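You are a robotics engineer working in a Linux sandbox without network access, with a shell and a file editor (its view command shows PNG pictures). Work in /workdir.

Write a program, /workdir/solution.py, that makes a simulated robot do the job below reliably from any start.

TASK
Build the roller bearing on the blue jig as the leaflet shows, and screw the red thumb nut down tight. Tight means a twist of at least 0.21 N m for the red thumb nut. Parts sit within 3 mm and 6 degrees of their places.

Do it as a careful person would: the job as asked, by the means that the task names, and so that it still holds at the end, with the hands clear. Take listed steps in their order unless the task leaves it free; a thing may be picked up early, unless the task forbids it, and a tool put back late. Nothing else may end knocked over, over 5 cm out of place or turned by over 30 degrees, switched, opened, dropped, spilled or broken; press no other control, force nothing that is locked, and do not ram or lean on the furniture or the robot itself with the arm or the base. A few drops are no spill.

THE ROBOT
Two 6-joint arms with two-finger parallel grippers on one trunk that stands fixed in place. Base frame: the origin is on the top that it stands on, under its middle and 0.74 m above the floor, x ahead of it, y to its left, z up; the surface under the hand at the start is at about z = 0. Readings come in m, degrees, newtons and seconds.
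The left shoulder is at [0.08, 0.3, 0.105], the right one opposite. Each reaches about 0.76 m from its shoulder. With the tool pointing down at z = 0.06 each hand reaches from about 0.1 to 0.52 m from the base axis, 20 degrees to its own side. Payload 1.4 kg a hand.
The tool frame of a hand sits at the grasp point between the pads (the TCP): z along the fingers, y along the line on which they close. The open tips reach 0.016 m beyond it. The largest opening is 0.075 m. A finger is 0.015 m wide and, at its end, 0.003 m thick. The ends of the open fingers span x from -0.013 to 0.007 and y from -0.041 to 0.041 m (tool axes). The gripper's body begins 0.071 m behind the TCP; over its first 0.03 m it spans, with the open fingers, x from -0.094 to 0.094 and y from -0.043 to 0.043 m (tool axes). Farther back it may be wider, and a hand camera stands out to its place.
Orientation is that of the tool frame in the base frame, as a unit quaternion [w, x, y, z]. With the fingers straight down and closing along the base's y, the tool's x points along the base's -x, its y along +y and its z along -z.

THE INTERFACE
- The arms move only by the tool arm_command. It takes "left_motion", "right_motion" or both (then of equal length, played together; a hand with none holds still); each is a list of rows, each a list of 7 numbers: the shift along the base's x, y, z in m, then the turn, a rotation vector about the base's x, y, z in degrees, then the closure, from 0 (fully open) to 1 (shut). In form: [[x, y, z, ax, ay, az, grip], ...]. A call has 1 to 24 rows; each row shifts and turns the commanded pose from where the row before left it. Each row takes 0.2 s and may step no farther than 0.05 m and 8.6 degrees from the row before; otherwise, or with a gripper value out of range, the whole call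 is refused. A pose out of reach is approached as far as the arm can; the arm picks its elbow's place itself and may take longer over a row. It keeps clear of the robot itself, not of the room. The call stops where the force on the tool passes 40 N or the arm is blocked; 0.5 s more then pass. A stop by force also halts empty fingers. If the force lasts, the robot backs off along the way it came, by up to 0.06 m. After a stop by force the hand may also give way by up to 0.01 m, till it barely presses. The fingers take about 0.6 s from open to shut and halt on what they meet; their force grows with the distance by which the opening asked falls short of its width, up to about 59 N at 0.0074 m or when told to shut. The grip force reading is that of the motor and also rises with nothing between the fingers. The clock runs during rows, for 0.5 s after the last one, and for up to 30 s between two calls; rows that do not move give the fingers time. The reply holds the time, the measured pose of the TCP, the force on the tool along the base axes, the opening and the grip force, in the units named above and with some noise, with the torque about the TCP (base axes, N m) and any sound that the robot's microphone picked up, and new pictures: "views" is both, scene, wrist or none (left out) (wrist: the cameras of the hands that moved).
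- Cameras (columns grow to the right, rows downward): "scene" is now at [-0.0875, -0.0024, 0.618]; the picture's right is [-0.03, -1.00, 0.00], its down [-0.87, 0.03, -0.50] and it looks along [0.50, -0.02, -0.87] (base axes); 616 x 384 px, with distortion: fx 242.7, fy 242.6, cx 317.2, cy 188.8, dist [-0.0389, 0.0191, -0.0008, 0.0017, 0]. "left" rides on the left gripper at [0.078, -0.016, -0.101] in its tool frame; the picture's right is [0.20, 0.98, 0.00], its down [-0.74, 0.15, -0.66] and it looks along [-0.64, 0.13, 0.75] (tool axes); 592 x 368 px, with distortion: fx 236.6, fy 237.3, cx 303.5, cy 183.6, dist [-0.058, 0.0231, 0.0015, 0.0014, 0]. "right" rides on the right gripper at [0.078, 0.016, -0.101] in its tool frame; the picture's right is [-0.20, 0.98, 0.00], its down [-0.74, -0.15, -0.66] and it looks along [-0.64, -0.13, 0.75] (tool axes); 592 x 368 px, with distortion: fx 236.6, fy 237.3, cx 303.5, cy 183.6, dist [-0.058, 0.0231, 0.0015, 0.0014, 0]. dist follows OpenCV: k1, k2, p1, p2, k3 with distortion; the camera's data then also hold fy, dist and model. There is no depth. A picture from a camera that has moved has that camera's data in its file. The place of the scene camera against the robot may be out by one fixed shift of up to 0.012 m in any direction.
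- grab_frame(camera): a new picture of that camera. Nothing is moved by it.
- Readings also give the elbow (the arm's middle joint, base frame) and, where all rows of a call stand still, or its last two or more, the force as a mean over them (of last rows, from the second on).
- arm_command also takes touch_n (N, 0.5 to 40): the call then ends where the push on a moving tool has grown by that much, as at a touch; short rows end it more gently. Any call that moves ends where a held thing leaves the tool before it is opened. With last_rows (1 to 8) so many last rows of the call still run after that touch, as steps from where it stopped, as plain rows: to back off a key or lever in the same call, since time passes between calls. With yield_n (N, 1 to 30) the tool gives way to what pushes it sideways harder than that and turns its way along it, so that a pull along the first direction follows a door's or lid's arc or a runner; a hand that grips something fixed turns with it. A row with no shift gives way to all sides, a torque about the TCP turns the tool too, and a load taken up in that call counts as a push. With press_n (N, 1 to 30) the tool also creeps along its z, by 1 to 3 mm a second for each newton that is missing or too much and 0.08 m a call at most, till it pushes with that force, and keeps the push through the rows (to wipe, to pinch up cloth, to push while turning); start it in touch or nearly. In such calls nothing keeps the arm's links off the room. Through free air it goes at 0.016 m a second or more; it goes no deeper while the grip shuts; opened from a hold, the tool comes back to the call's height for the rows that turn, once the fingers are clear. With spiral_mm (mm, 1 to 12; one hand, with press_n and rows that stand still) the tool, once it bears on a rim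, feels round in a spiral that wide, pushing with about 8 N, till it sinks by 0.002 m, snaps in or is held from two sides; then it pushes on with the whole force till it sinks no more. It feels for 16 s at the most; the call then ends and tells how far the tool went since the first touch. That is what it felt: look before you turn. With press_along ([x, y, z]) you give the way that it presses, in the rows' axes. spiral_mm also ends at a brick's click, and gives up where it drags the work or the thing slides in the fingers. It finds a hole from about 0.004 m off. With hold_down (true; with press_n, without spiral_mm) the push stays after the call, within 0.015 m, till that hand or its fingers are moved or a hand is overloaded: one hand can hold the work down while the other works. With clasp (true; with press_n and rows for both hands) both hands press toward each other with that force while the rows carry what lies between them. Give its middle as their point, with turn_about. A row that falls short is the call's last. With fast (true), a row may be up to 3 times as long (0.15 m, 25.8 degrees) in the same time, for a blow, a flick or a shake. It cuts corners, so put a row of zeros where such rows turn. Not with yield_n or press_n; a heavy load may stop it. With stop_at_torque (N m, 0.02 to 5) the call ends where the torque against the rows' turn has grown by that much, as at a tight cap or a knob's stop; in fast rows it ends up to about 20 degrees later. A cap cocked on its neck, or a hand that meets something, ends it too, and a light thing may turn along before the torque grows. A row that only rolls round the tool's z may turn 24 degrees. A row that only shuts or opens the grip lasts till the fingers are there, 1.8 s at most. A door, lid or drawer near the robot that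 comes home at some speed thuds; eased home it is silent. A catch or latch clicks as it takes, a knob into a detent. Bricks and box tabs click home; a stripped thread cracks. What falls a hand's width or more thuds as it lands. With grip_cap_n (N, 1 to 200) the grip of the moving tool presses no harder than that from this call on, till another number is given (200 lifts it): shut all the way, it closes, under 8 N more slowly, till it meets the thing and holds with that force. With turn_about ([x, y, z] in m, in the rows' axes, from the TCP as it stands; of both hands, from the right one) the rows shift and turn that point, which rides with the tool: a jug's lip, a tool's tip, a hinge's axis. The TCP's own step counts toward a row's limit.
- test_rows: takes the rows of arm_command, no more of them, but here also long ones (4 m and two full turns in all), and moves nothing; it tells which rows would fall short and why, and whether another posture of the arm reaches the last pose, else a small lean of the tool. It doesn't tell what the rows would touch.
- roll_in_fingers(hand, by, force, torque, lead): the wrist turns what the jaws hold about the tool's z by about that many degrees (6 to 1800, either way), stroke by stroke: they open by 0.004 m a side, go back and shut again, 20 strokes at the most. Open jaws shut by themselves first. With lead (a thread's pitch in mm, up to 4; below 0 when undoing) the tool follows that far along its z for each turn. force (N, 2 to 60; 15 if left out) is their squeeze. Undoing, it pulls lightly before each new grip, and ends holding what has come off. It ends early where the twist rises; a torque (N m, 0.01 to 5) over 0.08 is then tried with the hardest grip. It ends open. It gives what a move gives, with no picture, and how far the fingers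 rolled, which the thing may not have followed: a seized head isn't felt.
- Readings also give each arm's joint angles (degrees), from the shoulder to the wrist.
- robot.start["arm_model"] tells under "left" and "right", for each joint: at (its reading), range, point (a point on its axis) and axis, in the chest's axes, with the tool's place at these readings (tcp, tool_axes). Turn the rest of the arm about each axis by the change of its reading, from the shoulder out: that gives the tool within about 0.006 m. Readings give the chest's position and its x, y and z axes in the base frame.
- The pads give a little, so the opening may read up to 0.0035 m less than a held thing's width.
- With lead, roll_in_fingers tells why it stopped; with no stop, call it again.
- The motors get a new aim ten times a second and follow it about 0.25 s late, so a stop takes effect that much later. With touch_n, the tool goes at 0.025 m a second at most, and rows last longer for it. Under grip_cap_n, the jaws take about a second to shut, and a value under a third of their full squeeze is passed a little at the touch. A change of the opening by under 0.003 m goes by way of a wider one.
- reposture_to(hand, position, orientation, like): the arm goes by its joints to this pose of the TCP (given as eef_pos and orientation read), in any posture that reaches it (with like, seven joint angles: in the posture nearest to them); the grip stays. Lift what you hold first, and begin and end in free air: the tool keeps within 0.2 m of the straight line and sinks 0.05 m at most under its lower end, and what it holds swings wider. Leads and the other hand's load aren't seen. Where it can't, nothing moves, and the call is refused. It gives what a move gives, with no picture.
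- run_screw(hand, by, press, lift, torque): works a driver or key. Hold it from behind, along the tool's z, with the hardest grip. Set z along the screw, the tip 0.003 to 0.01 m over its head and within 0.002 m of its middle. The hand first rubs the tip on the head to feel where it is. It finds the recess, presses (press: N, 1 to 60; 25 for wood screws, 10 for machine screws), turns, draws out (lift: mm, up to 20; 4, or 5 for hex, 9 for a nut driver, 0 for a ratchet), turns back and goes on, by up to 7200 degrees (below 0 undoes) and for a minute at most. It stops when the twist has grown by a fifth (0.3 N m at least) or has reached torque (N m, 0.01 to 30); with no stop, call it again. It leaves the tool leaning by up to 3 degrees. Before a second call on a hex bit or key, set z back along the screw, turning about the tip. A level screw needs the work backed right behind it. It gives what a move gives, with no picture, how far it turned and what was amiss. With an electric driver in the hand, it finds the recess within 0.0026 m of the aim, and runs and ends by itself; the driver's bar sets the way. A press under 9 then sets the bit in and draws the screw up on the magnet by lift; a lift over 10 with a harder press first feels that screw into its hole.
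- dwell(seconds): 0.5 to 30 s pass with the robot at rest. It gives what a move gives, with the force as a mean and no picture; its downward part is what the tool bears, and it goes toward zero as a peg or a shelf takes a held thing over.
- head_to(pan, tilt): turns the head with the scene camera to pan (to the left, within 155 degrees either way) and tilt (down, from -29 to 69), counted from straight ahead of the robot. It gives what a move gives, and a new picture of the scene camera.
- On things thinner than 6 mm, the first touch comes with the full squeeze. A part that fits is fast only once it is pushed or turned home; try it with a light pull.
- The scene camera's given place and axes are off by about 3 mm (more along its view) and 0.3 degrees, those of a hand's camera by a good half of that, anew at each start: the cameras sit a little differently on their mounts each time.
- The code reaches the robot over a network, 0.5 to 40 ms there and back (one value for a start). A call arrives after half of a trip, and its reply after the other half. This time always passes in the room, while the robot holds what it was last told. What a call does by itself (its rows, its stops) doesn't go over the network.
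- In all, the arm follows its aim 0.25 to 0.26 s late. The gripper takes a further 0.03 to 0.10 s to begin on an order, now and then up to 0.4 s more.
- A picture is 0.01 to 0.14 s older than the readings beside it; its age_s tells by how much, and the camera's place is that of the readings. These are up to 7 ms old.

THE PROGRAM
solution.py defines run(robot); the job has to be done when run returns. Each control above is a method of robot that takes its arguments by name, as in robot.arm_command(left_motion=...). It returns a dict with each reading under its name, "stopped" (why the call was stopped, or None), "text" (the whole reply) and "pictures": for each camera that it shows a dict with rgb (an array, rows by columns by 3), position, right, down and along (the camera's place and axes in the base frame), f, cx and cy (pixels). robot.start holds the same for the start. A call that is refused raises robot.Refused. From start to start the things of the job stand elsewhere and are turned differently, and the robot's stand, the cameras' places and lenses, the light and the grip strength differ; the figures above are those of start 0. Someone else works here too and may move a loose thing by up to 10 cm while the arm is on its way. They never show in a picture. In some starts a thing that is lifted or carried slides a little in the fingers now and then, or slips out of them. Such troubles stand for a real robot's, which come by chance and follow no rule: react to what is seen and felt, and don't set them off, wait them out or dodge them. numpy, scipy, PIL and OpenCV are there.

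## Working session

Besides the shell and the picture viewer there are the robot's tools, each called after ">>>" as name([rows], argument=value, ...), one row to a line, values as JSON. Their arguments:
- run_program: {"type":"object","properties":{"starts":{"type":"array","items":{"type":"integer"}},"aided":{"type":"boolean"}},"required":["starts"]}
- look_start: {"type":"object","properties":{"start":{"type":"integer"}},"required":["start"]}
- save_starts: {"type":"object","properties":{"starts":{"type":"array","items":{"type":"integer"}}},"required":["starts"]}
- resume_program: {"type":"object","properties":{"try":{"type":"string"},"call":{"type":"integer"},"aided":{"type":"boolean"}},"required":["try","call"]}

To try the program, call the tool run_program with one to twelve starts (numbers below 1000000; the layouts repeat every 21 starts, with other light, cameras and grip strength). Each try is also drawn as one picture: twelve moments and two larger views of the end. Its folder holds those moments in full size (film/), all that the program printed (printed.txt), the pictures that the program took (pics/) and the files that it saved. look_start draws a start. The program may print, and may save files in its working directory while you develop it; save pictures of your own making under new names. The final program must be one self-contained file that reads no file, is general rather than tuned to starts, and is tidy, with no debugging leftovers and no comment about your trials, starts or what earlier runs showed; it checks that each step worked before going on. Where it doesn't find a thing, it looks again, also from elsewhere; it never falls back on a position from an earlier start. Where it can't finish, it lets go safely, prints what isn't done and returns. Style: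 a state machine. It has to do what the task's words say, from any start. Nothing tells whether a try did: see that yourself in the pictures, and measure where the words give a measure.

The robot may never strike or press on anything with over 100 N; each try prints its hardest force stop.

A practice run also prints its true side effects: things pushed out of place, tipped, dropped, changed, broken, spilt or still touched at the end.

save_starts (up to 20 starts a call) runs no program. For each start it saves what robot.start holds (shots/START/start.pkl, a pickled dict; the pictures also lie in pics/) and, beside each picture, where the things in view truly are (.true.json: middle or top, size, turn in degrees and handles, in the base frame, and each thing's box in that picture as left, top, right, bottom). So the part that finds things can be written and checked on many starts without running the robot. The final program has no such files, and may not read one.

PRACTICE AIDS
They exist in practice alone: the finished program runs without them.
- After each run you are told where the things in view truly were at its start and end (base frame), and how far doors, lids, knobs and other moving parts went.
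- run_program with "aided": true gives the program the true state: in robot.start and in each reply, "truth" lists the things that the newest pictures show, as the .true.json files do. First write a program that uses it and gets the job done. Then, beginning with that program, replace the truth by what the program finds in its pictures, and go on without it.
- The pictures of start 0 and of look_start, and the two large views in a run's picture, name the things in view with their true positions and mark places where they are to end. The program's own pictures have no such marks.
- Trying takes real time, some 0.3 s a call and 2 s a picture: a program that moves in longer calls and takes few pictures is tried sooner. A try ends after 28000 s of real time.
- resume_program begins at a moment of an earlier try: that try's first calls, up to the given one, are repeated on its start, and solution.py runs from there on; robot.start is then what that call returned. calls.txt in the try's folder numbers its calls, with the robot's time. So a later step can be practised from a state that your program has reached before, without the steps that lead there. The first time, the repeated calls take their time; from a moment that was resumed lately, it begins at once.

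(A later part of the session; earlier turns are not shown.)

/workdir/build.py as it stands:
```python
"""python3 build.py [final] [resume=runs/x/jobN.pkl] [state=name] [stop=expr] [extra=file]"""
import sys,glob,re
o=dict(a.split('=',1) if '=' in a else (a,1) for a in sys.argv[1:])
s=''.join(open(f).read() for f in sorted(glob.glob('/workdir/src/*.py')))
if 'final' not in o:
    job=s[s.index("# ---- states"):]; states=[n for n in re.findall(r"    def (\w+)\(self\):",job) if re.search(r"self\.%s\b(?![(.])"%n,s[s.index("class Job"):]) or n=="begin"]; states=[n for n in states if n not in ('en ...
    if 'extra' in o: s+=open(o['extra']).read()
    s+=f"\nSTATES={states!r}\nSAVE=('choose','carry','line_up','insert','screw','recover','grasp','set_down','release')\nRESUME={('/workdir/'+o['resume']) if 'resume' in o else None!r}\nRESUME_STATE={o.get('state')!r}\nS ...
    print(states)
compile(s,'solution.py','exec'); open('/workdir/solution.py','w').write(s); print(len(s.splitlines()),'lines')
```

```bash
cd /workdir && cat src/n_job.py
```

```text
# --------------------------------------------------------------------------
# The job
# --------------------------------------------------------------------------

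HOVER = 7 * MM
FLEX = 0.15   # of how far a hand stays short of its aim, the share that the motors do not show
SURVEY_PANS = (0, 45, -45)
NOWHERE = Pose((10.0, 0.0, 0.0))
SNUG, TIGHT = 0.25, 0.45   # N m as read, the wrist's friction included
NUT_GRIP_LEVEL, NUT_TURN_LEVEL = NUT.seat + 3 * MM, NUT.seat - 1 * MM
FREE_TURNS = 4   # the nut needs more than that to get from the stud's tip to the disc
MOST_SETBACKS, MOST_MOVES, MOST_SEARCHES, MOST_TRIES, MOST_TURNS = 10, 30, 2, 5, 12


class Aim:
    """Where to aim a held part, given that it may be off from where it seems, most of all along the line of sight."""

    def __init__(self, sight):
        draws = np.random.default_rng(0).standard_t(3, (2000, 4))
        self.errors = (0.45 * draws[:, :3] + 1.1 * draws[:, 3:] * sight) * MM
        self.weights, self.shift, self.tries = np.ones(len(draws)), np.zeros(3), 0

    def chances(self, shifts):
        """For each shift and each error, whether the part goes in."""
        return ramp(np.linalg.norm((shifts[:, None] + self.errors)[..., :2], axis=2), 1.4 * MM, 0.8 * MM)

    def landed(self, offset, rim):
        """Aim anew, as the part landed at offset from its entry; rim gives the height of what lies around that."""
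        places = offset + self.errors
        self.weights *= 1 - 0.95 * self.chances(offset[None])[0]
        if rim:
            self.weights /= 1 + ((places[:, 2] - rim(places)) / (0.7 * MM)) ** 2
        shifts = grid_shifts(4 * MM, 0.3 * MM)
        self.shift, self.tries = shifts[np.argmax(self.chances(shifts) @ self.weights)], self.tries + 1


class Step:
    """What has been tried for the part that comes next."""

    def __init__(self):
        self.setbacks = self.moves = self.searches = 0
        self.failed, self.outlooks = [], []
        self.turned, self.stroke, self.grip = 0.0, None, None

    def shuns(self, part):
        return sum(flat_distance(part.pose.p, place) < 0.01 for place in self.failed) > 1


class Job:
    """The state machine: each state is a method that returns the next one."""

    def __init__(self, robot):
        self.robot = robot
        self.hands = [Hand(robot, name) for name in SIDE]
        self.hand = self.bench = self.planner = self.move = self.stand = self.aim = None
        self.calibrated, self.step = [], Step()

    def run(self, state):
        while state:
            try:
                state = state()
            except (Setback, self.robot.Refused) as setback:
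                print("Setback:", setback)
                self.step.setbacks += 1
                if state in (self.approach, self.grasp):
                    self.planner.mishaps.append(self.move)
                state = self.recover if self.step.setbacks <= MOST_SETBACKS else self.give_up

    # ---- looking and travelling ------------------------------------------

    def scene(self, reply):
        view = View(reply["pictures"]["scene"])
        colour = view.bench_colour()
        view.balance(BENCH_GREEN if colour is None else colour)
        hide_stand(view)
        for hand in self.hands:
            hide_arm(view, hand.name, hand.arm.q, hand.arm.opening)
        return view

    def look(self):
        """The working hand's last picture, with its camera's pose checked against the jig."""
        hand = self.hand
        if hand.part and not hand.grips(hand.part.kind):
            raise Setback(f"the {hand.part.kind.name} slipped out")
        view, state = hand.view(), hand.arm.state
        covers = [(hand.eye.tool(*state) @ hand.held, hand.part.kind.tube)] if hand.part else []
        self.bench.sight(hand.eye, state, view, covers)
        hand.bias = view.pose @ hand.eye.camera(state).inv()
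        return view

    def way(self, hand, start, goal, opening=None, margin=0.012):
        """Legs from one posture to another, above the parts."""
        points = np.vstack([hand.points(), hand.points(opening)])
        way = find_way(self.planner.space(hand), hand.eye, start, goal, points, margin)
        if way is None:
            raise Setback(f"no free way for the {hand.name} arm")
        return [(q, BRISK) for q in way]

    def travel(self, hand, goal, opening=None, settle=2, margin=0.012):
        """Go to a posture, and take a picture there unless the arm is not to settle."""
        hand.bias = Pose()
        hand.arm.follow(self.way(hand, hand.arm.links, goal, opening, margin), opening, settle, look=settle > 0)

    def park(self, hand):
        if np.abs(hand.arm.q - park_posture(hand.name)).max() > 5 * DEG:
            self.travel(hand, park_posture(hand.name), FULL_OPENING, settle=0)

    def use(self, hand):
        """Make hand the working one; at its first use its arm is calibrated."""
        self.park(self.planner.other(hand))
        self.hand = hand
        if hand not in self.calibrated:
            shots = []
            for q in self.planner.sighting_postures(hand, 6):
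                self.travel(hand, q, FULL_OPENING, settle=3, margin=0.025)
                hand.check_mount()
                shots.append((hand.arm.state, hand.view()))
            if not self.bench.calibrate(hand.eye, shots):
                raise Setback(f"the {hand.name} camera did not find the jig")
            self.calibrated.append(hand)
        return hand

    # ---- handling ----------------------------------------------------------

    def lift_to(self, stand):
        """Legs that lift the held part from where it is and take it above a stand."""
        hand = self.hand
        over_jig = flat_distance(hand.part_pose.p, self.bench.jig.p) < OUTER.radius
        legs = hand.lift((OVER_STUD if over_jig else CARRY_LEVEL) - hand.part_pose.p[2])
        hand.bias = Pose()
        return legs + self.way(hand, legs[-1][0], stand.above)

    def let_go(self, level, opening, look=False):
        """Open the fingers and lift their tips to a level."""
        hand = self.hand
        hand.hold(None, None)
        hand.arm.follow(hand.lift(level - hand.tip_level), min(opening, FULL_OPENING), 1 + look, look, open_first=True)

    def put_down_here(self):
        hand = self.hand
        if hand.part:
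            hand.arm.follow(hand.shaft(hand.tool, [0.0, -hand.part_pose.p[2]], SLOW), settle=2)

    def entry(self):
        """The pose at which the held part enters its place."""
        return Pose(self.bench.entry(self.hand.part.kind) + self.aim.shift, self.stand.pose.R)

    def hover(self, legs, level):
        """After legs, come from a level to just above the entry, from where the shoulder alone gets there."""
        hand, entry = self.hand, self.entry()
        tool = entry @ hand.held.inv()
        down = hand.shaft(tool, [level - entry.p[2], HOVER + 6 * MM, 0.0])
        posture = down.pop()[0]
        posture[1] += HOVER / joint_twists(hand.name, posture, entry.p)[2, 1]
        hand.arm.learn(*hand.arm.follow(legs + down + [(posture, GENTLE)], settle=3, look=True))

    def watch(self):
        """Measure the part in the fingers and those on the jig in the last picture."""
        hand, kind = self.hand, self.hand.part.kind
        view = self.look()
        if not hand.measure_held(view) and self.step.setbacks < 4:
            raise Setback(f"the {kind.name} has shifted in the fingers")
        self.bench.watch_built(view, [(hand.part_pose, kind.tube)])

    def around_nut(self, yaws, level):
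        """Legs that turn the hand about the stud."""
        tools = [Pose(self.bench.jig.p + UP * level, rot_z(yaw)) @ self.step.grip for yaw in yaws]
        return [(q, BRISK) for q in map(self.hand.posture, tools) if q is not None]

    def nut_yaws(self):
        """The yaws of the stroke that lie behind the hand and those that lie ahead of it."""
        stroke = self.step.stroke
        now = (self.hand.tool @ self.step.grip.inv()).yaw
        at = int(np.argmin(np.abs(wrap(np.array(stroke) - now))))
        return stroke[at::-1], stroke[at + 1:]

    def built_in(self, pose):
        self.bench.built.append(Part(self.bench.next_kind, pose))
        self.step = Step()
        return self.choose

    # ---- states ----------------------------------------------------------

    def begin(self):
        """Find the jig, the tray and the leaflet."""
        view = self.scene(self.robot.start)
        jig = find_jig(view)
        for pan in SURVEY_PANS:
            if jig is None:
                view = self.scene(self.robot.head_to(pan=pan / 2, tilt=52))
                jig = find_jig(view)
        if jig is None:
            print("Not done: nothing is built, as the blue jig was not found.")
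            return None
        self.bench = Bench(jig, find_tray(view), find_leaflet(view, jig) or NOWHERE, [hand.eye for hand in self.hands])
        self.planner = Planner(self.bench, self.hands)
        for hand in self.hands:
            hand.check_mount()
        return self.survey

    def survey(self):
        """Find the loose parts with the head camera, the arms out of its way."""
        bench = self.bench
        for hand in self.hands:
            self.park(hand)
        views = [self.scene(self.robot.head_to(pan=pan, tilt=62)) for pan in SURVEY_PANS]
        if not self.calibrated:
            bench.leaflet = find_leaflet(views[0], bench.jig) or bench.leaflet
            bench.sight(bench.head, views[0].told, views[0], rough=True)
            self.use(self.planner.builder)
            bench.leaflet = upright(bench.leaflet.shifted(bench.head.x[:3]))
        bench.loose = []
        for view in views:
            bench.sight(bench.head, view.told, view)
            bench.add(find_parts(view, bench.wanted(), (0.42, 0.0), (0.52, 0.8), bench.ground))
        return self.choose

    def search(self):
        """Look for the next part: with the head camera, then from close by, outward from where a part went missing."""
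        step = self.step
        if not step.outlooks:
            step.searches += 1
            step.failed, step.outlooks = [], self.planner.outlooks(self.bench.last_loss)
            return self.survey if step.searches <= MOST_SEARCHES else self.give_up
        hand, posture, place = step.outlooks.pop(0)
        self.travel(self.use(hand), posture, FULL_OPENING, margin=0.02)
        self.bench.refresh(self.look(), place, 0.16)
        return self.choose

    def choose(self):
        step = self.step
        if self.bench.next_kind is None:
            return self.finish
        self.move = self.planner.next_move(self.hand, [part for part in self.bench.loose if not step.shuns(part)])
        if self.move is None:
            return self.search
        step.moves += 1
        return self.approach if step.moves <= MOST_MOVES else self.give_up

    def approach(self):
        """Go above the part, and see whether it is still there."""
        move, hand = self.move, self.use(self.move.hand)
        part, kind, expected = move.part, move.part.kind, move.part.pose.p
        self.travel(hand, move.pick.above, kind.widths[0])
        if part not in self.bench.refresh(self.look(), expected):
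            self.step.failed.append(expected)
            self.bench.forget(part)
            return self.choose
        move.pick = part.kind is kind and self.planner.taking(hand, part, part.pose, move.grip, move.pick.pose)
        return self.grasp if move.pick and flat_distance(expected, part.pose.p) < 0.015 else self.choose

    def grasp(self):
        move, hand = self.move, self.hand
        part, kind, tool = move.part, move.part.kind, move.pick.pose @ move.grip
        self.step.failed.append(part.pose.p)
        hand.arm.learn(*hand.arm.follow(hand.shaft(tool, [CARRY_LEVEL, 8 * MM, 0.0]), settle=2))
        hand.trim(hand.tool.to_world(PAD), tool.to_world(PAD), np.array([0.9, 1.3, 1.3]) * MM)
        if (hand.tool.p - tool.p)[2] > 4.5 * MM:
            raise Setback(f"the fingers did not get down beside the {kind.name}")
        hand.arm.set_opening(0.0, look=True)
        if not hand.grips(kind):
            raise Setback(f"the fingers missed the {kind.name}")
        self.step.failed.pop()
        self.bench.forget(part)
        view, across = self.look(), hand.tool.R[:, 1]
        hand.hold(part, hand.tool.inv() @ move.pick.pose.shifted(across * ((hand.tool.p - tool.p) @ across)))
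        hand.measure_held(view, standing=True)
        return self.carry if move.direct else self.set_down

    def set_down(self):
        """Leave the held part on a free place of the bench."""
        hand, part = self.hand, self.hand.part
        stand = self.planner.leaving(hand, part, hand.held.inv()) or self.planner.leaving(hand, part, self.move.grip)
        if stand is None:
            raise Setback(f"no place to leave the {part.kind.name}")
        hand.arm.follow(self.lift_to(stand), settle=2, look=True)
        self.bench.refresh(self.look(), stand.pose.p)
        if self.planner.free_room(part, stand.pose.p) < 8 * MM:
            raise Setback(f"the place for the {part.kind.name} is taken")
        tool = stand.pose @ hand.held.inv()
        hand.arm.follow(hand.shaft(tool, [CARRY_LEVEL, 6 * MM]) + hand.shaft(tool, [6 * MM, -2 * MM], SLOW), settle=2)
        part.pose, part.brought = upright(hand.part_pose @ Pose(UP * part.kind.height / 2)), True
        part.kind = ROLLER if abs(stand.pose.R[2, 0]) > 0.5 else part.kind
        self.let_go(CARRY_LEVEL + part.kind.pinch[2], hand.arm.opening + 2 * LET_GO)
        self.bench.loose.append(part)
        return self.choose

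    def carry(self):
        hand, kind = self.hand, self.hand.part.kind
        self.stand = self.planner.entering(hand, kind, hand.held.inv()) or self.planner.entering(hand, kind, self.move.grip)
        if self.stand is None:
            raise Setback(f"the {kind.name} cannot be built in as it is held")
        self.aim = Aim(self.stand.pose.R @ unit(hand.held.to_local(hand.eye.mount.p) - UP * kind.height / 2))
        legs = self.lift_to(self.stand)
        if kind is ROLLER:
            self.hover(legs + legs[-1:], OVER_STUD)
        else:
            hand.arm.follow(legs, settle=2, look=True)
            self.watch()
            self.hover([], hand.part_pose.p[2])
        return self.line_up

    def line_up(self):
        """Bring the part, as the camera shows it, level and straight above its entry."""
        hand = self.hand
        for _ in range(3):
            self.watch()
            pose, goal = hand.part_pose, self.entry().p
            if pose.R[2, 2] < np.cos(3 * DEG) or pose.p[2] < goal[2] + 2 * MM:
                self.hover([], pose.p[2])
            elif hand.trim(pose.p, goal, np.array([np.inf, 0.35, 0.3]) * MM) > 2.5 * MM:
                hand.arm.send([hand.arm.aim], look=True)
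            else:
                break
        return self.insert

    def insert(self):
        """Lower the part gently; if it lands on a rim, lift it and line it up again."""
        hand, kind = self.hand, self.hand.part.kind
        entry = self.entry()
        tool = Pose(entry.p, hand.part_pose.R) @ hand.held.inv()
        depth = kind.entry - kind.release + (2 * MM if kind.release == kind.seat else 0)
        start = hand.arm.links + hand.swung(hand.part_pose.p, entry.p - UP * 2 * MM) * [0, 1, 0, 0, 0, 0]
        first = min(depth, 12 * MM)
        hand.arm.follow([(start, SLOW)] + hand.shaft(tool, [-2 * MM, -first], SLOW), settle=2)
        offset = hand.part_pose.p - self.bench.entry(kind)
        if offset[2] > min(5 * MM - first, -3.2 * MM):
            self.aim.landed(offset + UP * FLEX * (offset[2] + first), self.bench.pocket_rim if kind is ROLLER else None)
            if self.aim.tries == MOST_TRIES:
                raise Setback(f"the {kind.name} did not go in")
            self.hover([], hand.part_pose.p[2])
            return self.line_up
        if depth > first:
            hand.arm.follow(hand.shaft(tool, [-first, -depth], 2 * SLOW), settle=2)
        if kind is not NUT:
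            return self.release
        self.step.stroke, self.step.grip = self.planner.stroke(hand, self.move.grip), hand.held.inv()
        hand.hold(None, None)
        return self.screw

    def screw(self):
        """Turn the nut clockwise for one stroke, in shorter steps once it begins to bind."""
        arm, yaws, twists = self.hand.arm, self.nut_yaws()[1], [0.0]
        while yaws:
            count = 1 if twists[-1] > SNUG else 3 if self.step.turned > FREE_TURNS * 2 * np.pi else 16
            legs, yaws = self.around_nut(yaws[:count], NUT_TURN_LEVEL), yaws[count:]
            if legs:
                arm.follow(legs)
                twists.append(arm.reply[arm.name + "_ft_torque"][2])
                self.step.turned += len(legs) * STROKE_STEP
            if min(twists[-2:]) > TIGHT:
                return self.release
        return self.regrip if self.step.turned < MOST_TURNS * 2 * np.pi else self.give_up

    def regrip(self):
        """Turn the open fingers back, and take the nut again."""
        hand, step = self.hand, self.step
        step.grip = self.move.grip
        hand.arm.follow(self.around_nut(self.nut_yaws()[0], NUT_GRIP_LEVEL), NUT.widths[0], settle=2, open_first=True)
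        hand.arm.set_opening(0.0)
        if not hand.grips(NUT):
            step.stroke = None
            raise Setback("the thumb nut is not on the stud")
        return self.screw

    def release(self):
        self.let_go(OVER_STUD, self.hand.arm.opening + LET_GO * (3 if self.step.stroke else 1), look=True)
        return self.inspect

    def inspect(self):
        """See whether the part that left the fingers over the jig sits in its place."""
        view = self.look()
        self.bench.watch_built(view, [])
        pose = self.bench.seated(view, self.bench.next_kind)
        if pose:
            return self.built_in(pose)
        self.bench.refresh(view, self.bench.jig.p, 0.2)
        return self.press

    def press(self):
        """Push the part home with the shut fingertips; where they stop tells whether it is there."""
        hand, kind = self.hand, self.bench.next_kind
        seat = self.bench.seat(kind)
        top, proud = kind.seat + kind.height, np.inf
        for turn in (15, 195, 105, 285) if kind.face[0] else (0, 0):
            point = seat + heading(turn * DEG) * (kind.radius - 2.5 * MM) * (kind.face[0] > 0) + UP * kind.height
            stand, grip = self.planner.touching(hand, self.bench.jig.to_world(point))
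            self.travel(hand, stand.above, 0.0)
            self.look()
            tool = stand.pose @ grip
            hand.arm.follow(hand.shaft(tool, [hand.tip_level - top, 0.015]) + hand.shaft(tool, [0.015, -0.014], SLOW), settle=2)
            before, proud = proud, hand.tip_level - top
            hand.arm.follow(hand.lift(max(OVER_STUD, top + 0.015) - hand.tip_level))
            if proud < -2.5 * MM:
                self.step.stroke = None
                return self.choose
            if max(proud, before if kind.face[0] else 0.0) < 2.5 * MM:
                return self.built_in(Pose(seat))
        raise Setback(f"the {kind.name} stands proud of its place")

    def recover(self):
        """Get clear of the work; a part that is still held is put down, to be taken anew."""
        hand = self.hand
        if hand is None:
            return self.survey
        if hand.part and hand.grips(hand.part.kind):
            return self.set_down
        if self.step.stroke and hand.tip_level < STUD[3]:
            return self.regrip
        lost, over_jig = hand.part, flat_distance(hand.tool.to_world(PAD), self.bench.jig.p) < OUTER.radius + 0.02
        self.bench.last_loss = hand.tool.p if lost else self.bench.last_loss
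        opening = self.move.part.kind.widths[0] if self.move and not over_jig else hand.arm.opening + LET_GO
        self.let_go(OVER_STUD, opening, look=True)
        if lost and over_jig:
            return self.inspect
        self.bench.refresh(self.look(), hand.tool.p, 0.2)
        return self.choose

    def finish(self):
        for hand in self.hands:
            self.park(hand)
        print("The bearing is built and the thumb nut is tight.")

    def give_up(self):
        """Put down what is held, get the hands clear, and tell what is left to do."""
        hand = self.hand
        ways_out = [self.set_down] if hand and hand.part and hand.grips(hand.part.kind) else []
        ways_out += [self.put_down_here, lambda: self.let_go(OVER_STUD, hand.arm.opening + 2 * LET_GO)] if hand else []
        for action in ways_out + [lambda each=each: self.park(each) for each in self.hands]:
            try:
                action()
            except (Setback, self.robot.Refused) as setback:
                print("Setback:", setback)
        print("Not done:", ", ".join(kind.name for kind in STEPS[len(self.bench.built):]))


def run(robot):
    job = Job(robot)
    job.run(job.begin)
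```

```bash
cd /workdir && cp -r src bak/src_e && python3 build.py && nproc && cat exp/p1.py | head -50 && cat sum.py
```

```text
['begin', 'survey', 'search', 'choose', 'approach', 'grasp', 'set_down', 'carry', 'line_up', 'insert', 'screw', 'regrip', 'release', 'inspect', 'press', 'recover', 'finish', 'give_up']
2517 lines
2
import sys; sys.path.insert(0,'/workdir')
from dev import *
NAMES={'bearing roller':ROLLER,'ribbed inner ring':INNER,'brass cage':CAGE,'wide outer ring':OUTER,'clamp disc':DISC,'thin angle ring':ANGLE,'red thumb nut':NUT}
class R: pass
def sim(i,verbose=False):
    rb=R(); rb.start=start(i); hands=[Hand(rb,n) for n in SIDE]
    jig,tray,lf,T=pickle.load(open(f'shots/{i}/lay.pkl','rb'))
    b=Bench(jig,tray,lf,[h.eye for h in hands]); b.loose=[Part(NAMES[t['name']],Pose([*t['centre'][:2],0],rot_z(t['yaw']*DEG))) for t in T]
    pl=Planner(b,hands); out=[]; t0=time.process_time()
    for h in hands: h.arm.q=park_posture(h.name)
    out.append('S%d,%d'%tuple(len(pl.sighting_postures(h,6)) for h in hands)); busy=pl.builder
    while b.next_kind and len(out)<45:
        k=b.next_kind
        if not any(p.kind is k for p in b.loose):
            e=pl.entries(k); out.append('(%s%s%s)'%(k.name[0],'[%d]'%len(pl.stroke(e[0][1],e[0][2])) if k is NUT and e else '','%.0f'%(np.arcsin(e[0][2].R[0,2])/DEG) if e else 'X')); b.built.append(Part(k,Pose(b.seat(k)))); continue
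        m=pl.next_move(busy,b.loose)
        if m is None: p=[p for p in b.loose if p.kind is k][0]; out.append('FAIL:%s%s'%(k.name,p.pose.p[:2])); b.forget(p); b.built.append(Part(k,Pose(b.seat(k)))); continue
        busy=m.hand; pitch=np.arcsin(m.grip.R[0,2])/DEG; tag=m.hand.name[0].upper()+k.name[0]+('%.0f'%pitch if abs(pitch)>1 else '')
        pl.other(m.hand).arm.q=park_posture(pl.other(m.hand).name); q0=m.hand.arm.q; w=find_way(pl.space(m.hand),m.hand.name,q0,m.pick.above,hand_points(0.075)); m.hand.arm.q=m.pick.above; m.hand.hold(m.part,m.grip.inv())
        st=pl.entering(m.hand,k,m.grip) if m.direct else pl.leaving(m.hand,m.part,m.grip)
        w2=find_way(pl.space(m.hand),m.hand.name,m.pick.above,st.above,m.hand.points(k.widths[2])); m.hand.hold(None,None); m.hand.arm.q=st.above; pl.other(m.hand).arm.q=park_posture(pl.other(m.hand).name)
        if k is NUT and m.direct: tag+='[%d]'%len(pl.stroke(m.hand,m.grip))
        tag+='!'*(w is None)+'?'*(w2 is None)
        if m.direct: b.forget(m.part); m.part.pose=Pose(b.seat(k)); b.built.append(m.part); out.append(tag)
        else: m.part.pose=Pose(st.pose.p); m.part.brought=True; out.append(tag+'>')
        if verbose: print(tag,m.cost,st.pose.p,m.pick.above/DEG,st.above/DEG)
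    print(i,' '.join(out),'%.0fs'%(time.process_time()-t0),flush=True)
if __name__=='__main__':
    for i in map(int,sys.argv[1:]): sim(i,len(sys.argv)==2)
"""python3 sum.py RUN... : one line per built part"""
import re,sys
for run in sys.argv[1:]:
    out=[];last=None
    for l in open(f'/workdir/runs/{run}/trace.txt'):
        m=re.match(r'\[\s*(\d+)\s+([\d.]+)\] (.*)',l)
        if not m: continue
        n,t,s=m.groups(); w=s.split()
        if w[0]=='==':
            k=w[2] if len(w)>2 else ''
            if k!=last: out.append(f'\n{k:>2} [{n} {float(t):.0f}s]'); last=k
            c={'choose':'','approach':'a','grasp':'g','carry':'c','line_up':'','insert':'i','release':'r','inspect':'','screw':'s','regrip':''}.get(w[1],f' {w[1]}@{n} ')
            out.append(c)
        elif w[0]=='move' and w[1]!='None': out.append(' '+w[1][2].upper()+('f' if 'fallen' in s else '')+':')
        elif w[0]=='PRINT': out.append(f' !{s[6:].replace("Setback: the ","")[:45]}@{n} ')
        elif w[:2]==['fit','seated']: out.append('('+w[4]+')')
    print(run,''.join(out))
```

>>> run_program(starts=[112,129,116,117,118,119], aided=true)

```text
start 112: the program ran to its end; ended at 1185 s after 441 calls; force stops 2, the hardest at 46 N; side effects: none; picture: runs/035_start112/film.png
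truly, at the start (base frame, m): bearing roller middle [0.44, 0.117, 0.013], turned -26.0 degrees; bearing roller middle [0.305, -0.294, 0.013], turned 5.0 degrees; bearing roller middle [0.461, -0.061, 0.013], turned 65.0 degrees; bearing roller middle [0.583, -0.145, 0.013], turned 114.0 degrees; bearing roller middle [0.295, 0.257, 0.013], turned 116.0 degrees; bearing roller middle [0.423, 0.206, 0.013], turned 119.0 degrees; bearing roller middle [0.164, 0.097, 0.013], turned 33.0 degrees; bearing roller middle [0.516, -0.211, 0.013], turned -87.0 degrees; bearing roller middle [0.335, -0.221, 0.013], turned 85.0 degrees; bearing roller middle [0.246, 0.019, 0.013], turned -132.0 degrees; bearing roller middle [0.435, -0.214, 0.013], turned -51.0 degrees; bearing roller middle [0.207, -0.027, 0.013], turned -133.0 degrees; ribbed inner ring middle [0.126, -0.023, 0.016], turned -79.0 degrees; brass cage middle [0.394, 0.308, 0.013], turned -76.0 degrees; wide outer ring middle [0.245, 0.382, 0.018], turned -173.0 degrees; thin angle ring middle [0.058, 0.17, 0.007], turned 105.0 degrees
truly, at the end (base frame, m): bearing roller middle [0.319, 0.156, 0.03], turned 63.0 degrees; bearing roller middle [0.337, 0.152, 0.03], turned 164.0 degrees; bearing roller middle [0.301, 0.151, 0.03], turned 153.0 degrees; bearing roller middle [0.338, 0.088, 0.03], turned 174.0 degrees; bearing roller middle [0.288, 0.102, 0.03], turned 10.0 degrees; bearing roller middle [0.319, 0.083, 0.03], turned 59.0 degrees; bearing roller middle [0.351, 0.139, 0.03], turned 109.0 degrees; bearing roller middle [0.351, 0.102, 0.03], turned -69.0 degrees; bearing roller middle [0.301, 0.088, 0.03], turned 116.0 degrees; bearing roller middle [0.283, 0.12, 0.03], turned 138.0 degrees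; bearing roller middle [0.288, 0.138, 0.03], turned 99.0 degrees; bearing roller middle [0.357, 0.12, 0.03], turned -74.0 degrees; ribbed inner ring middle [0.32, 0.12, 0.028], turned -33.0 degrees; brass cage middle [0.319, 0.12, 0.025], turned -90.0 degrees; wide outer ring middle [0.32, 0.12, 0.03], turned 122.0 degrees; thin angle ring middle [0.058, 0.17, 0.007], turned 105.0 degrees
Setback: the left arm stopped: stopped in row 10 (left hand): the held thing left the tool; the commanded pose is now the measured one
Setback: the left arm stopped: left hand out of reach, approached as far as the arm can
Setback: no free way for the left arm
Setback: the left arm stopped: left hand out of reach, approached as far as the arm can
Setback: the left arm stopped: left hand out of reach, approached as far as the arm can
Setback: no free way for the left arm
Setback: no free way for the left arm
Setback: the left arm stopped: left hand out of reach, approached as far as the arm can
Setback: the left arm stopped: stopped in row 6 (left hand): the force on the tool passed its limit at 44 N (the readings are from after the stop) (hand on the robot's body); the commanded pose is now the measured one
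Setback: no free way for the left arm
Setback: the left arm stopped: stopped in row 6 (left hand): the force on the tool passed its limit at 46 N (the readings are from after the stop) (hand on the robot's body); the commanded pose is now the measured one
Setback: no free way for the left arm
Not done: angle ring, clamp disc, thumb nut
calls 441 built 15

start 129: the program ran to its end; ended at 1350 s after 414 calls; force stops 0; side effects: none; picture: runs/035_start129/film.png
truly, at the start (base frame, m): bearing roller middle [0.143, 0.238, 0.013], turned -41.0 degrees; bearing roller middle [0.423, -0.119, 0.013], turned 56.0 degrees; bearing roller middle [0.401, -0.163, 0.013], turned -143.0 degrees; bearing roller middle [0.141, 0.152, 0.013], turned 156.0 degrees; bearing roller middle [0.214, 0.091, 0.013], turned 160.0 degrees; bearing roller middle [0.364, -0.035, 0.013], turned 67.0 degrees; bearing roller middle [0.311, 0.199, 0.013], turned -110.0 degrees; bearing roller middle [0.086, -0.18, 0.013], turned -119.0 degrees; bearing roller middle [0.297, -0.288, 0.013], turned -60.0 degrees; bearing roller middle [0.144, -0.034, 0.013], turned -49.0 degrees; bearing roller middle [0.489, -0.243, 0.013], turned -142.0 degrees; bearing roller middle [0.123, -0.164, 0.013], turned -138.0 degrees; ribbed inner ring middle [0.449, 0.027, 0.016], turned 43.0 degrees; brass cage middle [0.238, 0.233, 0.013], turned 2.0 degrees; wide outer ring middle [0.309, 0.375, 0.018], turned -40.0 degrees; clamp disc middle [0.383, 0.23, 0.005], turned 159.0 degrees
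truly, at the end (base frame, m): bearing roller middle [0.287, 0.086, 0.03], turned 81.0 degrees; bearing roller middle [0.288, 0.05, 0.03], turned -153.0 degrees; bearing roller middle [0.3, 0.1, 0.03], turned 141.0 degrees; bearing roller middle [0.35, 0.089, 0.03], turned -83.0 degrees; bearing roller middle [0.283, 0.068, 0.03], turned 102.0 degrees; bearing roller middle [0.321, 0.033, 0.03], turned 112.0 degrees; bearing roller middle [0.318, 0.106, 0.03], turned -36.0 degrees; bearing roller middle [0.352, 0.053, 0.03], turned -73.0 degrees; bearing roller middle [0.339, 0.039, 0.03], turned -90.0 degrees; bearing roller middle [0.356, 0.071, 0.03], turned 13.0 degrees; bearing roller middle [0.336, 0.102, 0.03], turned 69.0 degrees; bearing roller middle [0.303, 0.037, 0.03], turned -106.0 degrees; ribbed inner ring middle [0.32, 0.07, 0.028], turned 130.0 degrees; brass cage middle [0.319, 0.07, 0.025], turned 3.0 degrees; wide outer ring middle [0.319, 0.07, 0.03], turned -93.0 degrees; clamp disc middle [0.383, 0.23, 0.005], turned 159.0 degrees
Setback: the right arm stopped: right hand out of reach, approached as far as the arm can
Setback: the right arm stopped: right hand out of reach, approached as far as the arm can
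Setback: the left arm stopped: left hand out of reach, approached as far as the arm can
Setback: the right arm stopped: right hand out of reach, approached as far as the arm can
Setback: the right arm stopped: right hand out of reach, approached as far as the arm can
Setback: the right arm stopped: right hand out of reach, approached as far as the arm can
Setback: the right arm stopped: right hand out of reach, approached as far as the arm can
Setback: the right arm stopped: right hand out of reach, approached as far as the arm can
Setback: the right arm stopped: right hand out of reach, approached as far as the arm can
Setback: the left arm stopped: left hand out of reach, approached as far as the arm can
calls 414 built 14

start 116: the program ran to its end; ended at 1351 s after 538 calls; force stops 0; side effects: rb nut is still touched; picture: runs/035_start116/film.png
truly, at the start (base frame, m): bearing roller middle [0.303, 0.217, 0.013], turned 108.0 degrees; bearing roller middle [0.182, -0.027, 0.013], turned -77.0 degrees; bearing roller middle [0.199, -0.287, 0.013], turned 96.0 degrees; bearing roller middle [0.103, -0.061, 0.013], turned -55.0 degrees; bearing roller middle [0.458, 0.046, 0.013], turned -108.0 degrees; bearing roller middle [0.435, 0.148, 0.013], turned 106.0 degrees; bearing roller middle [0.149, -0.126, 0.013], turned -44.0 degrees; bearing roller middle [0.348, -0.298, 0.013], turned -99.0 degrees; bearing roller middle [0.523, -0.25, 0.013], turned 46.0 degrees; bearing roller middle [0.428, 0.106, 0.013], turned -22.0 degrees; bearing roller middle [0.122, -0.214, 0.013], turned -145.0 degrees; bearing roller middle [0.127, -0.014, 0.013], turned 167.0 degrees; ribbed inner ring middle [0.402, 0.247, 0.016], turned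 150.0 degrees; brass cage middle [0.181, 0.083, 0.013], turned 114.0 degrees; wide outer ring middle [0.344, 0.429, 0.018], turned -108.0 degrees; thin angle ring middle [0.174, 0.262, 0.007], turned -81.0 degrees
truly, at the end (base frame, m): bearing roller middle [0.321, 0.107, 0.03], turned 43.0 degrees; bearing roller middle [0.303, 0.038, 0.03], turned 80.0 degrees; bearing roller middle [0.352, 0.088, 0.03], turned 35.0 degrees; bearing roller middle [0.289, 0.051, 0.03], turned 58.0 degrees; bearing roller middle [0.284, 0.069, 0.03], turned -163.0 degrees; bearing roller middle [0.339, 0.102, 0.03], turned 122.0 degrees; bearing roller middle [0.302, 0.101, 0.03], turned 48.0 degrees; bearing roller middle [0.289, 0.088, 0.03], turned -55.0 degrees; bearing roller middle [0.321, 0.034, 0.03], turned 167.0 degrees; ribbed inner ring middle [0.32, 0.07, 0.028], turned 105.0 degrees; brass cage middle [0.321, 0.07, 0.025], turned 150.0 degrees; wide outer ring middle [0.32, 0.07, 0.03], turned 172.0 degrees; thin angle ring middle [0.32, 0.07, 0.05], turned -51.0 degrees; clamp disc middle [0.319, 0.07, 0.062], turned -163.0 degrees; red thumb nut middle [0.32, 0.07, 0.075], turned -101.0 degrees; roller rack middle [0.3, -0.15, 0.006], turned -90.0 degrees
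Setback: the right arm stopped: right hand out of reach, approached as far as the arm can
Setback: the right arm stopped: right hand out of reach, approached as far as the arm can
Setback: the outer ring did not go in
Setback: the outer ring did not go in
calls 538 built 17

start 117: the program ran to its end; ended at 1355 s after 372 calls; force stops 0; side effects: none; picture: runs/035_start117/film.png
truly, at the start (base frame, m): bearing roller middle [0.443, 0.136, 0.013], turned 81.0 degrees; bearing roller middle [0.394, 0.108, 0.013], turned 140.0 degrees; bearing roller middle [0.165, 0.114, 0.013], turned -133.0 degrees; bearing roller middle [0.161, 0.034, 0.013], turned 0.0 degrees; bearing roller middle [0.087, -0.007, 0.013], turned -93.0 degrees; bearing roller middle [0.052, -0.172, 0.013], turned 150.0 degrees; bearing roller middle [0.355, -0.123, 0.013], turned 56.0 degrees; bearing roller middle [0.291, -0.237, 0.013], turned -143.0 degrees; bearing roller middle [0.113, 0.056, 0.013], turned 136.0 degrees; bearing roller middle [0.063, 0.046, 0.013], turned -131.0 degrees; bearing roller middle [0.469, -0.218, 0.013], turned 61.0 degrees; bearing roller middle [0.518, -0.136, 0.013], turned 167.0 degrees; ribbed inner ring middle [0.249, 0.269, 0.016], turned 49.0 degrees; brass cage middle [0.067, 0.152, 0.013], turned 29.0 degrees; wide outer ring middle [0.213, 0.39, 0.018], turned 172.0 degrees; thin angle ring middle [0.401, 0.234, 0.007], turned -30.0 degrees
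truly, at the end (base frame, m): bearing roller middle [0.302, 0.138, 0.03], turned -176.0 degrees; bearing roller middle [0.233, 0.122, 0.03], turned 0.0 degrees; bearing roller middle [0.307, 0.12, 0.03], turned -89.0 degrees; bearing roller middle [0.268, 0.084, 0.03], turned -1.0 degrees; bearing roller middle [0.29, 0.153, 0.03], turned 77.0 degrees; bearing roller middle [0.052, -0.172, 0.013], turned 150.0 degrees; bearing roller middle [0.238, 0.104, 0.03], turned -122.0 degrees; bearing roller middle [0.287, 0.088, 0.03], turned 154.0 degrees; bearing roller middle [0.271, 0.157, 0.03], turned -92.0 degrees; bearing roller middle [0.25, 0.089, 0.03], turned 142.0 degrees; bearing roller middle [0.253, 0.153, 0.03], turned 28.0 degrees; bearing roller middle [0.239, 0.14, 0.03], turned -101.0 degrees; ribbed inner ring middle [0.27, 0.12, 0.028], turned 19.0 degrees; brass cage middle [0.27, 0.121, 0.025], turned 28.0 degrees; wide outer ring middle [0.213, 0.39, 0.018], turned 172.0 degrees; thin angle ring middle [0.401, 0.234, 0.007], turned -30.0 degrees
Setback: the cage has shifted in the fingers
Setback: the right arm stopped: right hand out of reach, approached as far as the arm can
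Setback: the right arm stopped: right hand out of reach, approached as far as the arm can
Setback: the right arm stopped: right hand out of reach, approached as far as the arm can
Setback: the right arm stopped: right hand out of reach, approached as far as the arm can
Setback: the right arm stopped: right hand out of reach, approached as far as the arm can
Setback: no free way for the right arm
Setback: the right arm stopped: right hand out of reach, approached as far as the arm can
Setback: the right arm stopped: right hand out of reach, approached as far as the arm can
Setback: no free way for the right arm
Setback: the right arm stopped: right hand out of reach, approached as far as the arm can
Setback: the right arm stopped: right hand out of reach, approached as far as the arm can
Setback: no free way for the right arm
Setback: the right arm stopped: right hand out of reach, approached as far as the arm can
calls 372 built 13

start 118: the program ran to its end; ended at 1243 s after 472 calls; force stops 0; side effects: none; picture: runs/035_start118/film.png
truly, at the start (base frame, m): bearing roller middle [0.459, 0.257, 0.013], turned 28.0 degrees; bearing roller middle [0.375, -0.18, 0.013], turned 145.0 degrees; bearing roller middle [0.074, 0.115, 0.013], turned -137.0 degrees; bearing roller middle [0.488, 0.057, 0.013], turned 79.0 degrees; bearing roller middle [0.303, 0.36, 0.013], turned -82.0 degrees; bearing roller middle [0.346, 0.365, 0.013], turned 155.0 degrees; bearing roller middle [0.466, -0.085, 0.013], turned -67.0 degrees; bearing roller middle [0.169, 0.025, 0.013], turned 121.0 degrees; bearing roller middle [0.417, 0.105, 0.013], turned 129.0 degrees; bearing roller middle [0.429, 0.068, 0.013], turned -111.0 degrees; bearing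 roller middle [0.26, -0.133, 0.013], turned -62.0 degrees; bearing roller middle [0.212, 0.249, 0.013], turned -51.0 degrees; ribbed inner ring middle [0.314, 0.483, 0.016], turned 2.0 degrees; brass cage middle [0.162, 0.16, 0.013], turned -136.0 degrees; wide outer ring middle [0.455, 0.564, 0.018], turned -75.0 degrees; thin angle ring middle [0.129, 0.475, 0.007], turned 22.0 degrees
truly, at the end (base frame, m): bearing roller middle [0.301, 0.251, 0.03], turned -169.0 degrees; bearing roller middle [0.287, 0.238, 0.03], turned -84.0 degrees; bearing roller middle [0.287, 0.201, 0.03], turned 164.0 degrees; bearing roller middle [0.301, 0.189, 0.03], turned -101.0 degrees; bearing roller middle [0.319, 0.256, 0.03], turned -146.0 degrees; bearing roller middle [0.351, 0.202, 0.03], turned -65.0 degrees; bearing roller middle [0.282, 0.22, 0.03], turned 36.0 degrees; bearing roller middle [0.338, 0.188, 0.03], turned 175.0 degrees; bearing roller middle [0.337, 0.252, 0.03], turned -61.0 degrees; bearing roller middle [0.319, 0.184, 0.03], turned -55.0 degrees; ribbed inner ring middle [0.32, 0.22, 0.028], turned -43.0 degrees; brass cage middle [0.319, 0.22, 0.025], turned -90.0 degrees; wide outer ring middle [0.32, 0.219, 0.03], turned -161.0 degrees; thin angle ring middle [0.32, 0.22, 0.05], turned -67.0 degrees; clamp disc middle [0.319, 0.22, 0.062], turned -41.0 degrees; red thumb nut middle [0.32, 0.22, 0.075], turned 41.0 degrees
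The bearing is built and the thumb nut is tight.
calls 472 built 18

start 119: the program ran to its end; ended at 1020 s after 399 calls; force stops 0; side effects: none; picture: runs/035_start119/film.png
truly, at the start (base frame, m): bearing roller middle [0.141, 0.106, 0.013], turned 82.0 degrees; bearing roller middle [0.306, -0.045, 0.013], turned 161.0 degrees; bearing roller middle [0.348, 0.001, 0.013], turned -50.0 degrees; bearing roller middle [0.467, 0.034, 0.013], turned -168.0 degrees; bearing roller middle [0.518, 0.214, 0.013], turned -137.0 degrees; bearing roller middle [0.297, 0.218, 0.013], turned 104.0 degrees; bearing roller middle [0.393, 0.013, 0.013], turned 160.0 degrees; bearing roller middle [0.084, -0.109, 0.013], turned -169.0 degrees; bearing roller middle [0.565, 0.276, 0.013], turned 63.0 degrees; bearing roller middle [0.38, -0.081, 0.013], turned 118.0 degrees; bearing roller middle [0.27, -0.149, 0.013], turned -115.0 degrees; bearing roller middle [0.247, 0.243, 0.013], turned 35.0 degrees; ribbed inner ring middle [0.609, 0.2, 0.016], turned 149.0 degrees; brass cage middle [0.356, 0.3, 0.013], turned -17.0 degrees; wide outer ring middle [0.674, 0.395, 0.018], turned -66.0 degrees; thin angle ring middle [0.406, 0.487, 0.007], turned -23.0 degrees
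truly, at the end (base frame, m): bearing roller middle [0.407, 0.167, 0.03], turned -171.0 degrees; bearing roller middle [0.355, 0.167, 0.03], turned -135.0 degrees; bearing roller middle [0.355, 0.115, 0.03], turned -110.0 degrees; bearing roller middle [0.371, 0.177, 0.03], turned -154.0 degrees; bearing roller middle [0.39, 0.177, 0.03], turned 149.0 degrees; bearing roller middle [0.371, 0.106, 0.03], turned 157.0 degrees; bearing roller middle [0.345, 0.151, 0.03], turned -64.0 degrees; bearing roller middle [0.39, 0.106, 0.03], turned -136.0 degrees; bearing roller middle [0.345, 0.132, 0.03], turned 65.0 degrees; bearing roller middle [0.407, 0.115, 0.03], turned 10.0 degrees; ribbed inner ring middle [0.381, 0.141, 0.028], turned 105.0 degrees; brass cage middle [0.381, 0.141, 0.025], turned -45.0 degrees; wide outer ring middle [0.381, 0.141, 0.03], turned -113.0 degrees; thin angle ring middle [0.382, 0.142, 0.05], turned -83.0 degrees; clamp disc middle [0.381, 0.142, 0.062], turned -154.0 degrees; red thumb nut middle [0.382, 0.141, 0.075], turned -74.0 degrees
Setback: the roller did not go in
Setback: the fingers did not get down beside the roller
The bearing is built and the thumb nut is tight.
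calls 399 built 18
```

```bash
cd /workdir && python3 sum.py 035_start112 035_start129 035_start116 035_start117 035_start118 035_start119
```

```text
035_start112 
   [0 0s] begin@0 
 0 [0 0s] survey@0  L:agcir(0.94)
 1 [37 120s] L:agc !left arm stopped: stopped in row 10 (left han@43  recover@43  L:agcir(0.92)
 2 [61 178s] L:agcir(0.90)
 3 [75 208s] L:agcir(1.00)
 4 [86 236s] L:agcir(0.79)
 5 [109 278s] L:agcir(1.00)
 6 [122 308s] L:agcir(0.95)
 7 [131 332s] L:a L:agcir(1.00)
 8 [147 370s] R:ag set_down@167  R:ag set_down@174  R:ag set_down@188  R:ag set_down@202  R:ag set_down@216  R:ag set_down@230  L:agcir(0.83)
 9 [254 641s] L:agcir(1.00)
10 [269 675s] L:agcir(0.81)
11 [285 709s] L:agcir(1.00)
12 [300 741s] L:agcir(0.88)
13 [317 776s] L:agcir(0.80)
14 [334 811s] L:agcir(0.94)
15 [359 855s] L:ag !left arm stopped: left hand out of reach, app@361  recover@361  L:a !Setback: no free way for the left arm@363  recover@363  L:ag !left arm stopped: left hand out of reach, app@366  recover@366  search@368  survey@368  L:ag !left arm stopped: left hand out of reach, app@375  recover@375  L:a !Setback: no free way for the left arm@377  recover@377  L:a !Setback: no free way for the left arm@378  recover@378  L:ag !left arm stopped: left hand out of reach, app@381  recover@381  search@383  search@384  search@385  search@386  search@387  search@388  search@389  search@390  search@391  search@392  search@393  search@394  search@395  search@396  search@397  search@398  search@401  search@402  search@403  search@404  search@405  search@406  search@407  search@408  search@409  search@410  search@411  search@412  search@413  search@414  search@416  search@417  search@418  search@419  search@420  search@421  search@422  search@423  search@424  survey@424  L:ag !left arm stopped: stopped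 in row 6 (left hand@431  recover@431  L:a !Setback: no free way for the left arm@433  recover@433  L:ag !left arm stopped: stopped in row 6 (left hand@436  recover@436  search@438  !Setback: no free way for the left arm@438  give_up@438  !Not done: angle ring, clamp disc, thumb nut@441 
035_start129 
   [0 0s] begin@0 
 0 [0 0s] survey@0  L:agcir(0.92)
 1 [26 112s] L:agcir(0.90)
 2 [48 157s] L:agcir(0.90)
 3 [71 197s] L:agcir(1.00)
 4 [88 230s] L:agcir(1.00)
 5 [96 254s] L:agcir(0.96)
 6 [107 283s] L:agcir(1.00)
 7 [121 313s] R:agcir(0.96)
 8 [149 400s] R:agcir(0.96)
 9 [170 441s] R:agcir(1.00)
10 [194 484s] R:ag set_down@198  R:ag set_down@208  R:ag !right arm stopped: right hand out of reach, a@213  recover@213  R:ag !right arm stopped: right hand out of reach, a@217  recover@217  L:agcir(0.92)
11 [234 612s] L:agcir(1.00)
12 [252 647s] L:ag !left arm stopped: left hand out of reach, app@254  recover@254  R:ag !right arm stopped: right hand out of reach, a@260  recover@260  R:a R:ag set_down@270  L:agcir(1.00)
13 [285 781s] R:ag !right arm stopped: right hand out of reach, a@289  recover@289  R:a !right arm stopped: right hand out of reach, a@292  recover@292  R:ag !right arm stopped: right hand out of reach, a@296  recover@296  search@298  survey@298  search@303  search@304  search@305  search@306  search@307  search@308  search@309  search@310  Rf:a search@314  search@318  search@319  search@320  search@321  search@322  search@323  search@326  search@327  search@328  search@329  search@330  search@331  search@332  search@333  search@334  search@335  search@336  search@337  search@338  search@339  R:a R:ag !right arm stopped: right hand out of reach, a@348  recover@348  R:ag !right arm stopped: right hand out of reach, a@352  recover@352  search@354  search@357  L:a search@359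  search@360  search@361  search@362  search@363  search@364  search@365  survey@365  L:ag set_down@377  !left arm stopped: left hand out of reach, app@378  recover@378  set_down@378  L:agcir(0.95)
14 [404 1324s] L:agcir
035_start116 
   [0 0s] begin@0 
 0 [0 0s] survey@0  L:agcir(0.90)
 1 [25 109s] L:a search@26  survey@26  L:agcir(0.93)
 2 [39 176s] L:agcir(0.95)
 3 [54 204s] L:agcir(0.88)
 4 [69 236s] L:agcir(0.71)
 5 [79 265s] L:agcir(0.96)
 6 [93 296s] L:agcir(1.00)
 7 [103 320s] L:agcir(0.96)
 8 [114 347s] L:agcir(1.00)
 9 [130 380s] R:agcir(0.95)
10 [166 469s] R:ag !right arm stopped: right hand out of reach, a@168  recover@168  R:ag !right arm stopped: right hand out of reach, a@172  recover@172  R:ag set_down@185  R:ag set_down@191  L:agcir(0.82)
11 [210 600s] L:agcir(1.00)
12 [222 628s] R:ag set_down@229  R:agcir(0.95)
13 [246 695s] R:ag set_down@251  L:agcir(1.00)
14 [268 756s] L:agciiiii !outer ring did not go in@330  recover@330  set_down@330  L:agciiiii !outer ring did not go in@376  recover@376  set_down@376  L:agciiir(0.92) press@407 
15 [413 1014s] L:agcir(0.92)
16 [425 1041s] R:agcir(0.97)
17 [444 1082s] R:ag set_down@451  L:agcissssssssssr
035_start117 
   [0 0s] begin@0 
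 0 [0 0s] survey@0  L:agcir(0.92)
 1 [26 108s] L:agc !cage has shifted in the fingers@31  recover@31  set_down@31  L:agcir(0.93)
 2 [42 162s] L:agcir(0.70) press@59 
 3 [62 208s] L:agcir(0.96)
 4 [71 233s] L:agcir(1.00)
 5 [88 268s] L:agcir(1.00)
 6 [109 308s] L:agcir(1.00)
 7 [121 335s] L:agcir(1.00)
 8 [130 365s] R:ag set_down@143  R:agcir(0.88)
 9 [165 475s] R:agcir(1.00)
10 [178 508s] R:ag set_down@181  R:ag set_down@191  R:ag !right arm stopped: right hand out of reach, a@196  recover@196  R:ag !right arm stopped: right hand out of reach, a@200  recover@200  R:a L:agcir(1.00) press@215 
11 [218 651s] L:agcir(1.00)
12 [234 683s] R:ag !right arm stopped: right hand out of reach, a@239  recover@239  R:ag !right arm stopped: right hand out of reach, a@243  recover@243  R:ag set_down@253  R:agcir(0.75)
13 [271 789s] R:ag !right arm stopped: right hand out of reach, a@273  recover@273  R:a !Setback: no free way for the right arm@275  recover@275  R:ag !right arm stopped: right hand out of reach, a@278  recover@278  search@280  survey@280  R:ag !right arm stopped: right hand out of reach, a@286  recover@286  R:a !Setback: no free way for the right arm@288  recover@288  R:ag !right arm stopped: right hand out of reach, a@291  recover@291  search@293  search@294  search@295  search@296  search@297  search@298  search@299  search@300  search@301  search@302  search@303  search@304  search@305  search@306  search@307  search@308  R:a search@314  search@317  search@318  search@319  search@320  search@321  search@322  search@323  search@324  search@325  search@326  search@327  search@328  search@329  search@330  search@331  search@332  search@333  search@334  search@335  search@336  search@337  survey@337  R:ag !right arm stopped: right hand out of reach, a@344  recover@344  R:a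 !Setback: no free way for the right arm@346  recover@346  R:ag !right arm stopped: right hand out of reach, a@349  recover@349  search@351  R:a search@358  search@359  search@360  search@361  search@362  search@363  search@364  search@365  search@366  search@367  search@368  search@369  search@370  search@371 
035_start118 
   [0 0s] begin@0 
 0 [0 0s] survey@0  L:agcir(0.88)
 1 [33 117s] L:agcir(0.94)
 2 [44 146s] L:agcir(1.00)
 3 [53 169s] L:agcir(0.96)
 4 [66 200s] L:agciir(0.75)
 5 [95 251s] L:agcir(0.88)
 6 [108 281s] L:agcir(1.00)
 7 [123 313s] L:agcir(0.96)
 8 [135 339s] L:agcir(0.96)
 9 [145 366s] L:agcir(0.96)
10 [163 402s] L:agcir(0.95)
11 [178 433s] L:agcir(1.00)
12 [193 466s] R:ag set_down@206  R:ag set_down@220  L:agcir(1.00)
13 [243 612s] L:agcir(0.70) press@259 
14 [262 657s] L:agcir(0.93)
15 [294 710s] search@294  survey@294  search@298  search@299  search@300  search@301  search@302  search@303  search@304  search@305  search@306  search@307  search@308  search@309  search@313  search@314  search@315  search@316  search@317  search@318  search@319  search@320  search@321  search@322  search@323  search@324  search@325  search@326  search@327  search@330  search@331  search@332  search@333  L:agcir(0.96)
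16 [349 916s] L:agcir(0.95)
17 [366 950s] R:ag set_down@379  L:agcissssssssssr(0.67) press@465 
18 [471 1239s] finish@471  !The bearing is built and the thumb nut is tig@472 
035_start119 
   [0 0s] begin@0 
 0 [0 0s] survey@0  L:ag set_down@18  L:agcir(0.96)
 1 [35 134s] L:agcir(0.93)
 2 [49 167s] L:agcir(0.75)
 3 [60 194s] L:agcir(1.00)
 4 [70 222s] L:agciir(0.71)
 5 [87 258s] L:agcir(0.81)
 6 [96 282s] L:agciiiii !roller did not go in@133  recover@133  set_down@133  L:agcir(0.75)
 7 [146 387s] L:agcir(1.00)
 8 [158 416s] L:agcir(1.00)
 9 [173 447s] L:agcir(0.86)
10 [185 474s] L:agcir(0.86)
11 [202 508s] L:ag !fingers did not get down beside the roller@213  recover@213  L:agcir(0.96)
12 [223 562s] L:agcir(1.00)
13 [233 592s] search@233  survey@233  L:agciir(0.85)
14 [263 664s] L:ag set_down@267  L:agcir(0.92)
15 [282 711s] L:agcir(0.77)
16 [296 740s] L:agcir(0.94)
17 [305 762s] L:agcissssssssssr(0.70) press@392 
18 [398 1016s] finish@398  !The bearing is built and the thumb nut is tig@399 
```

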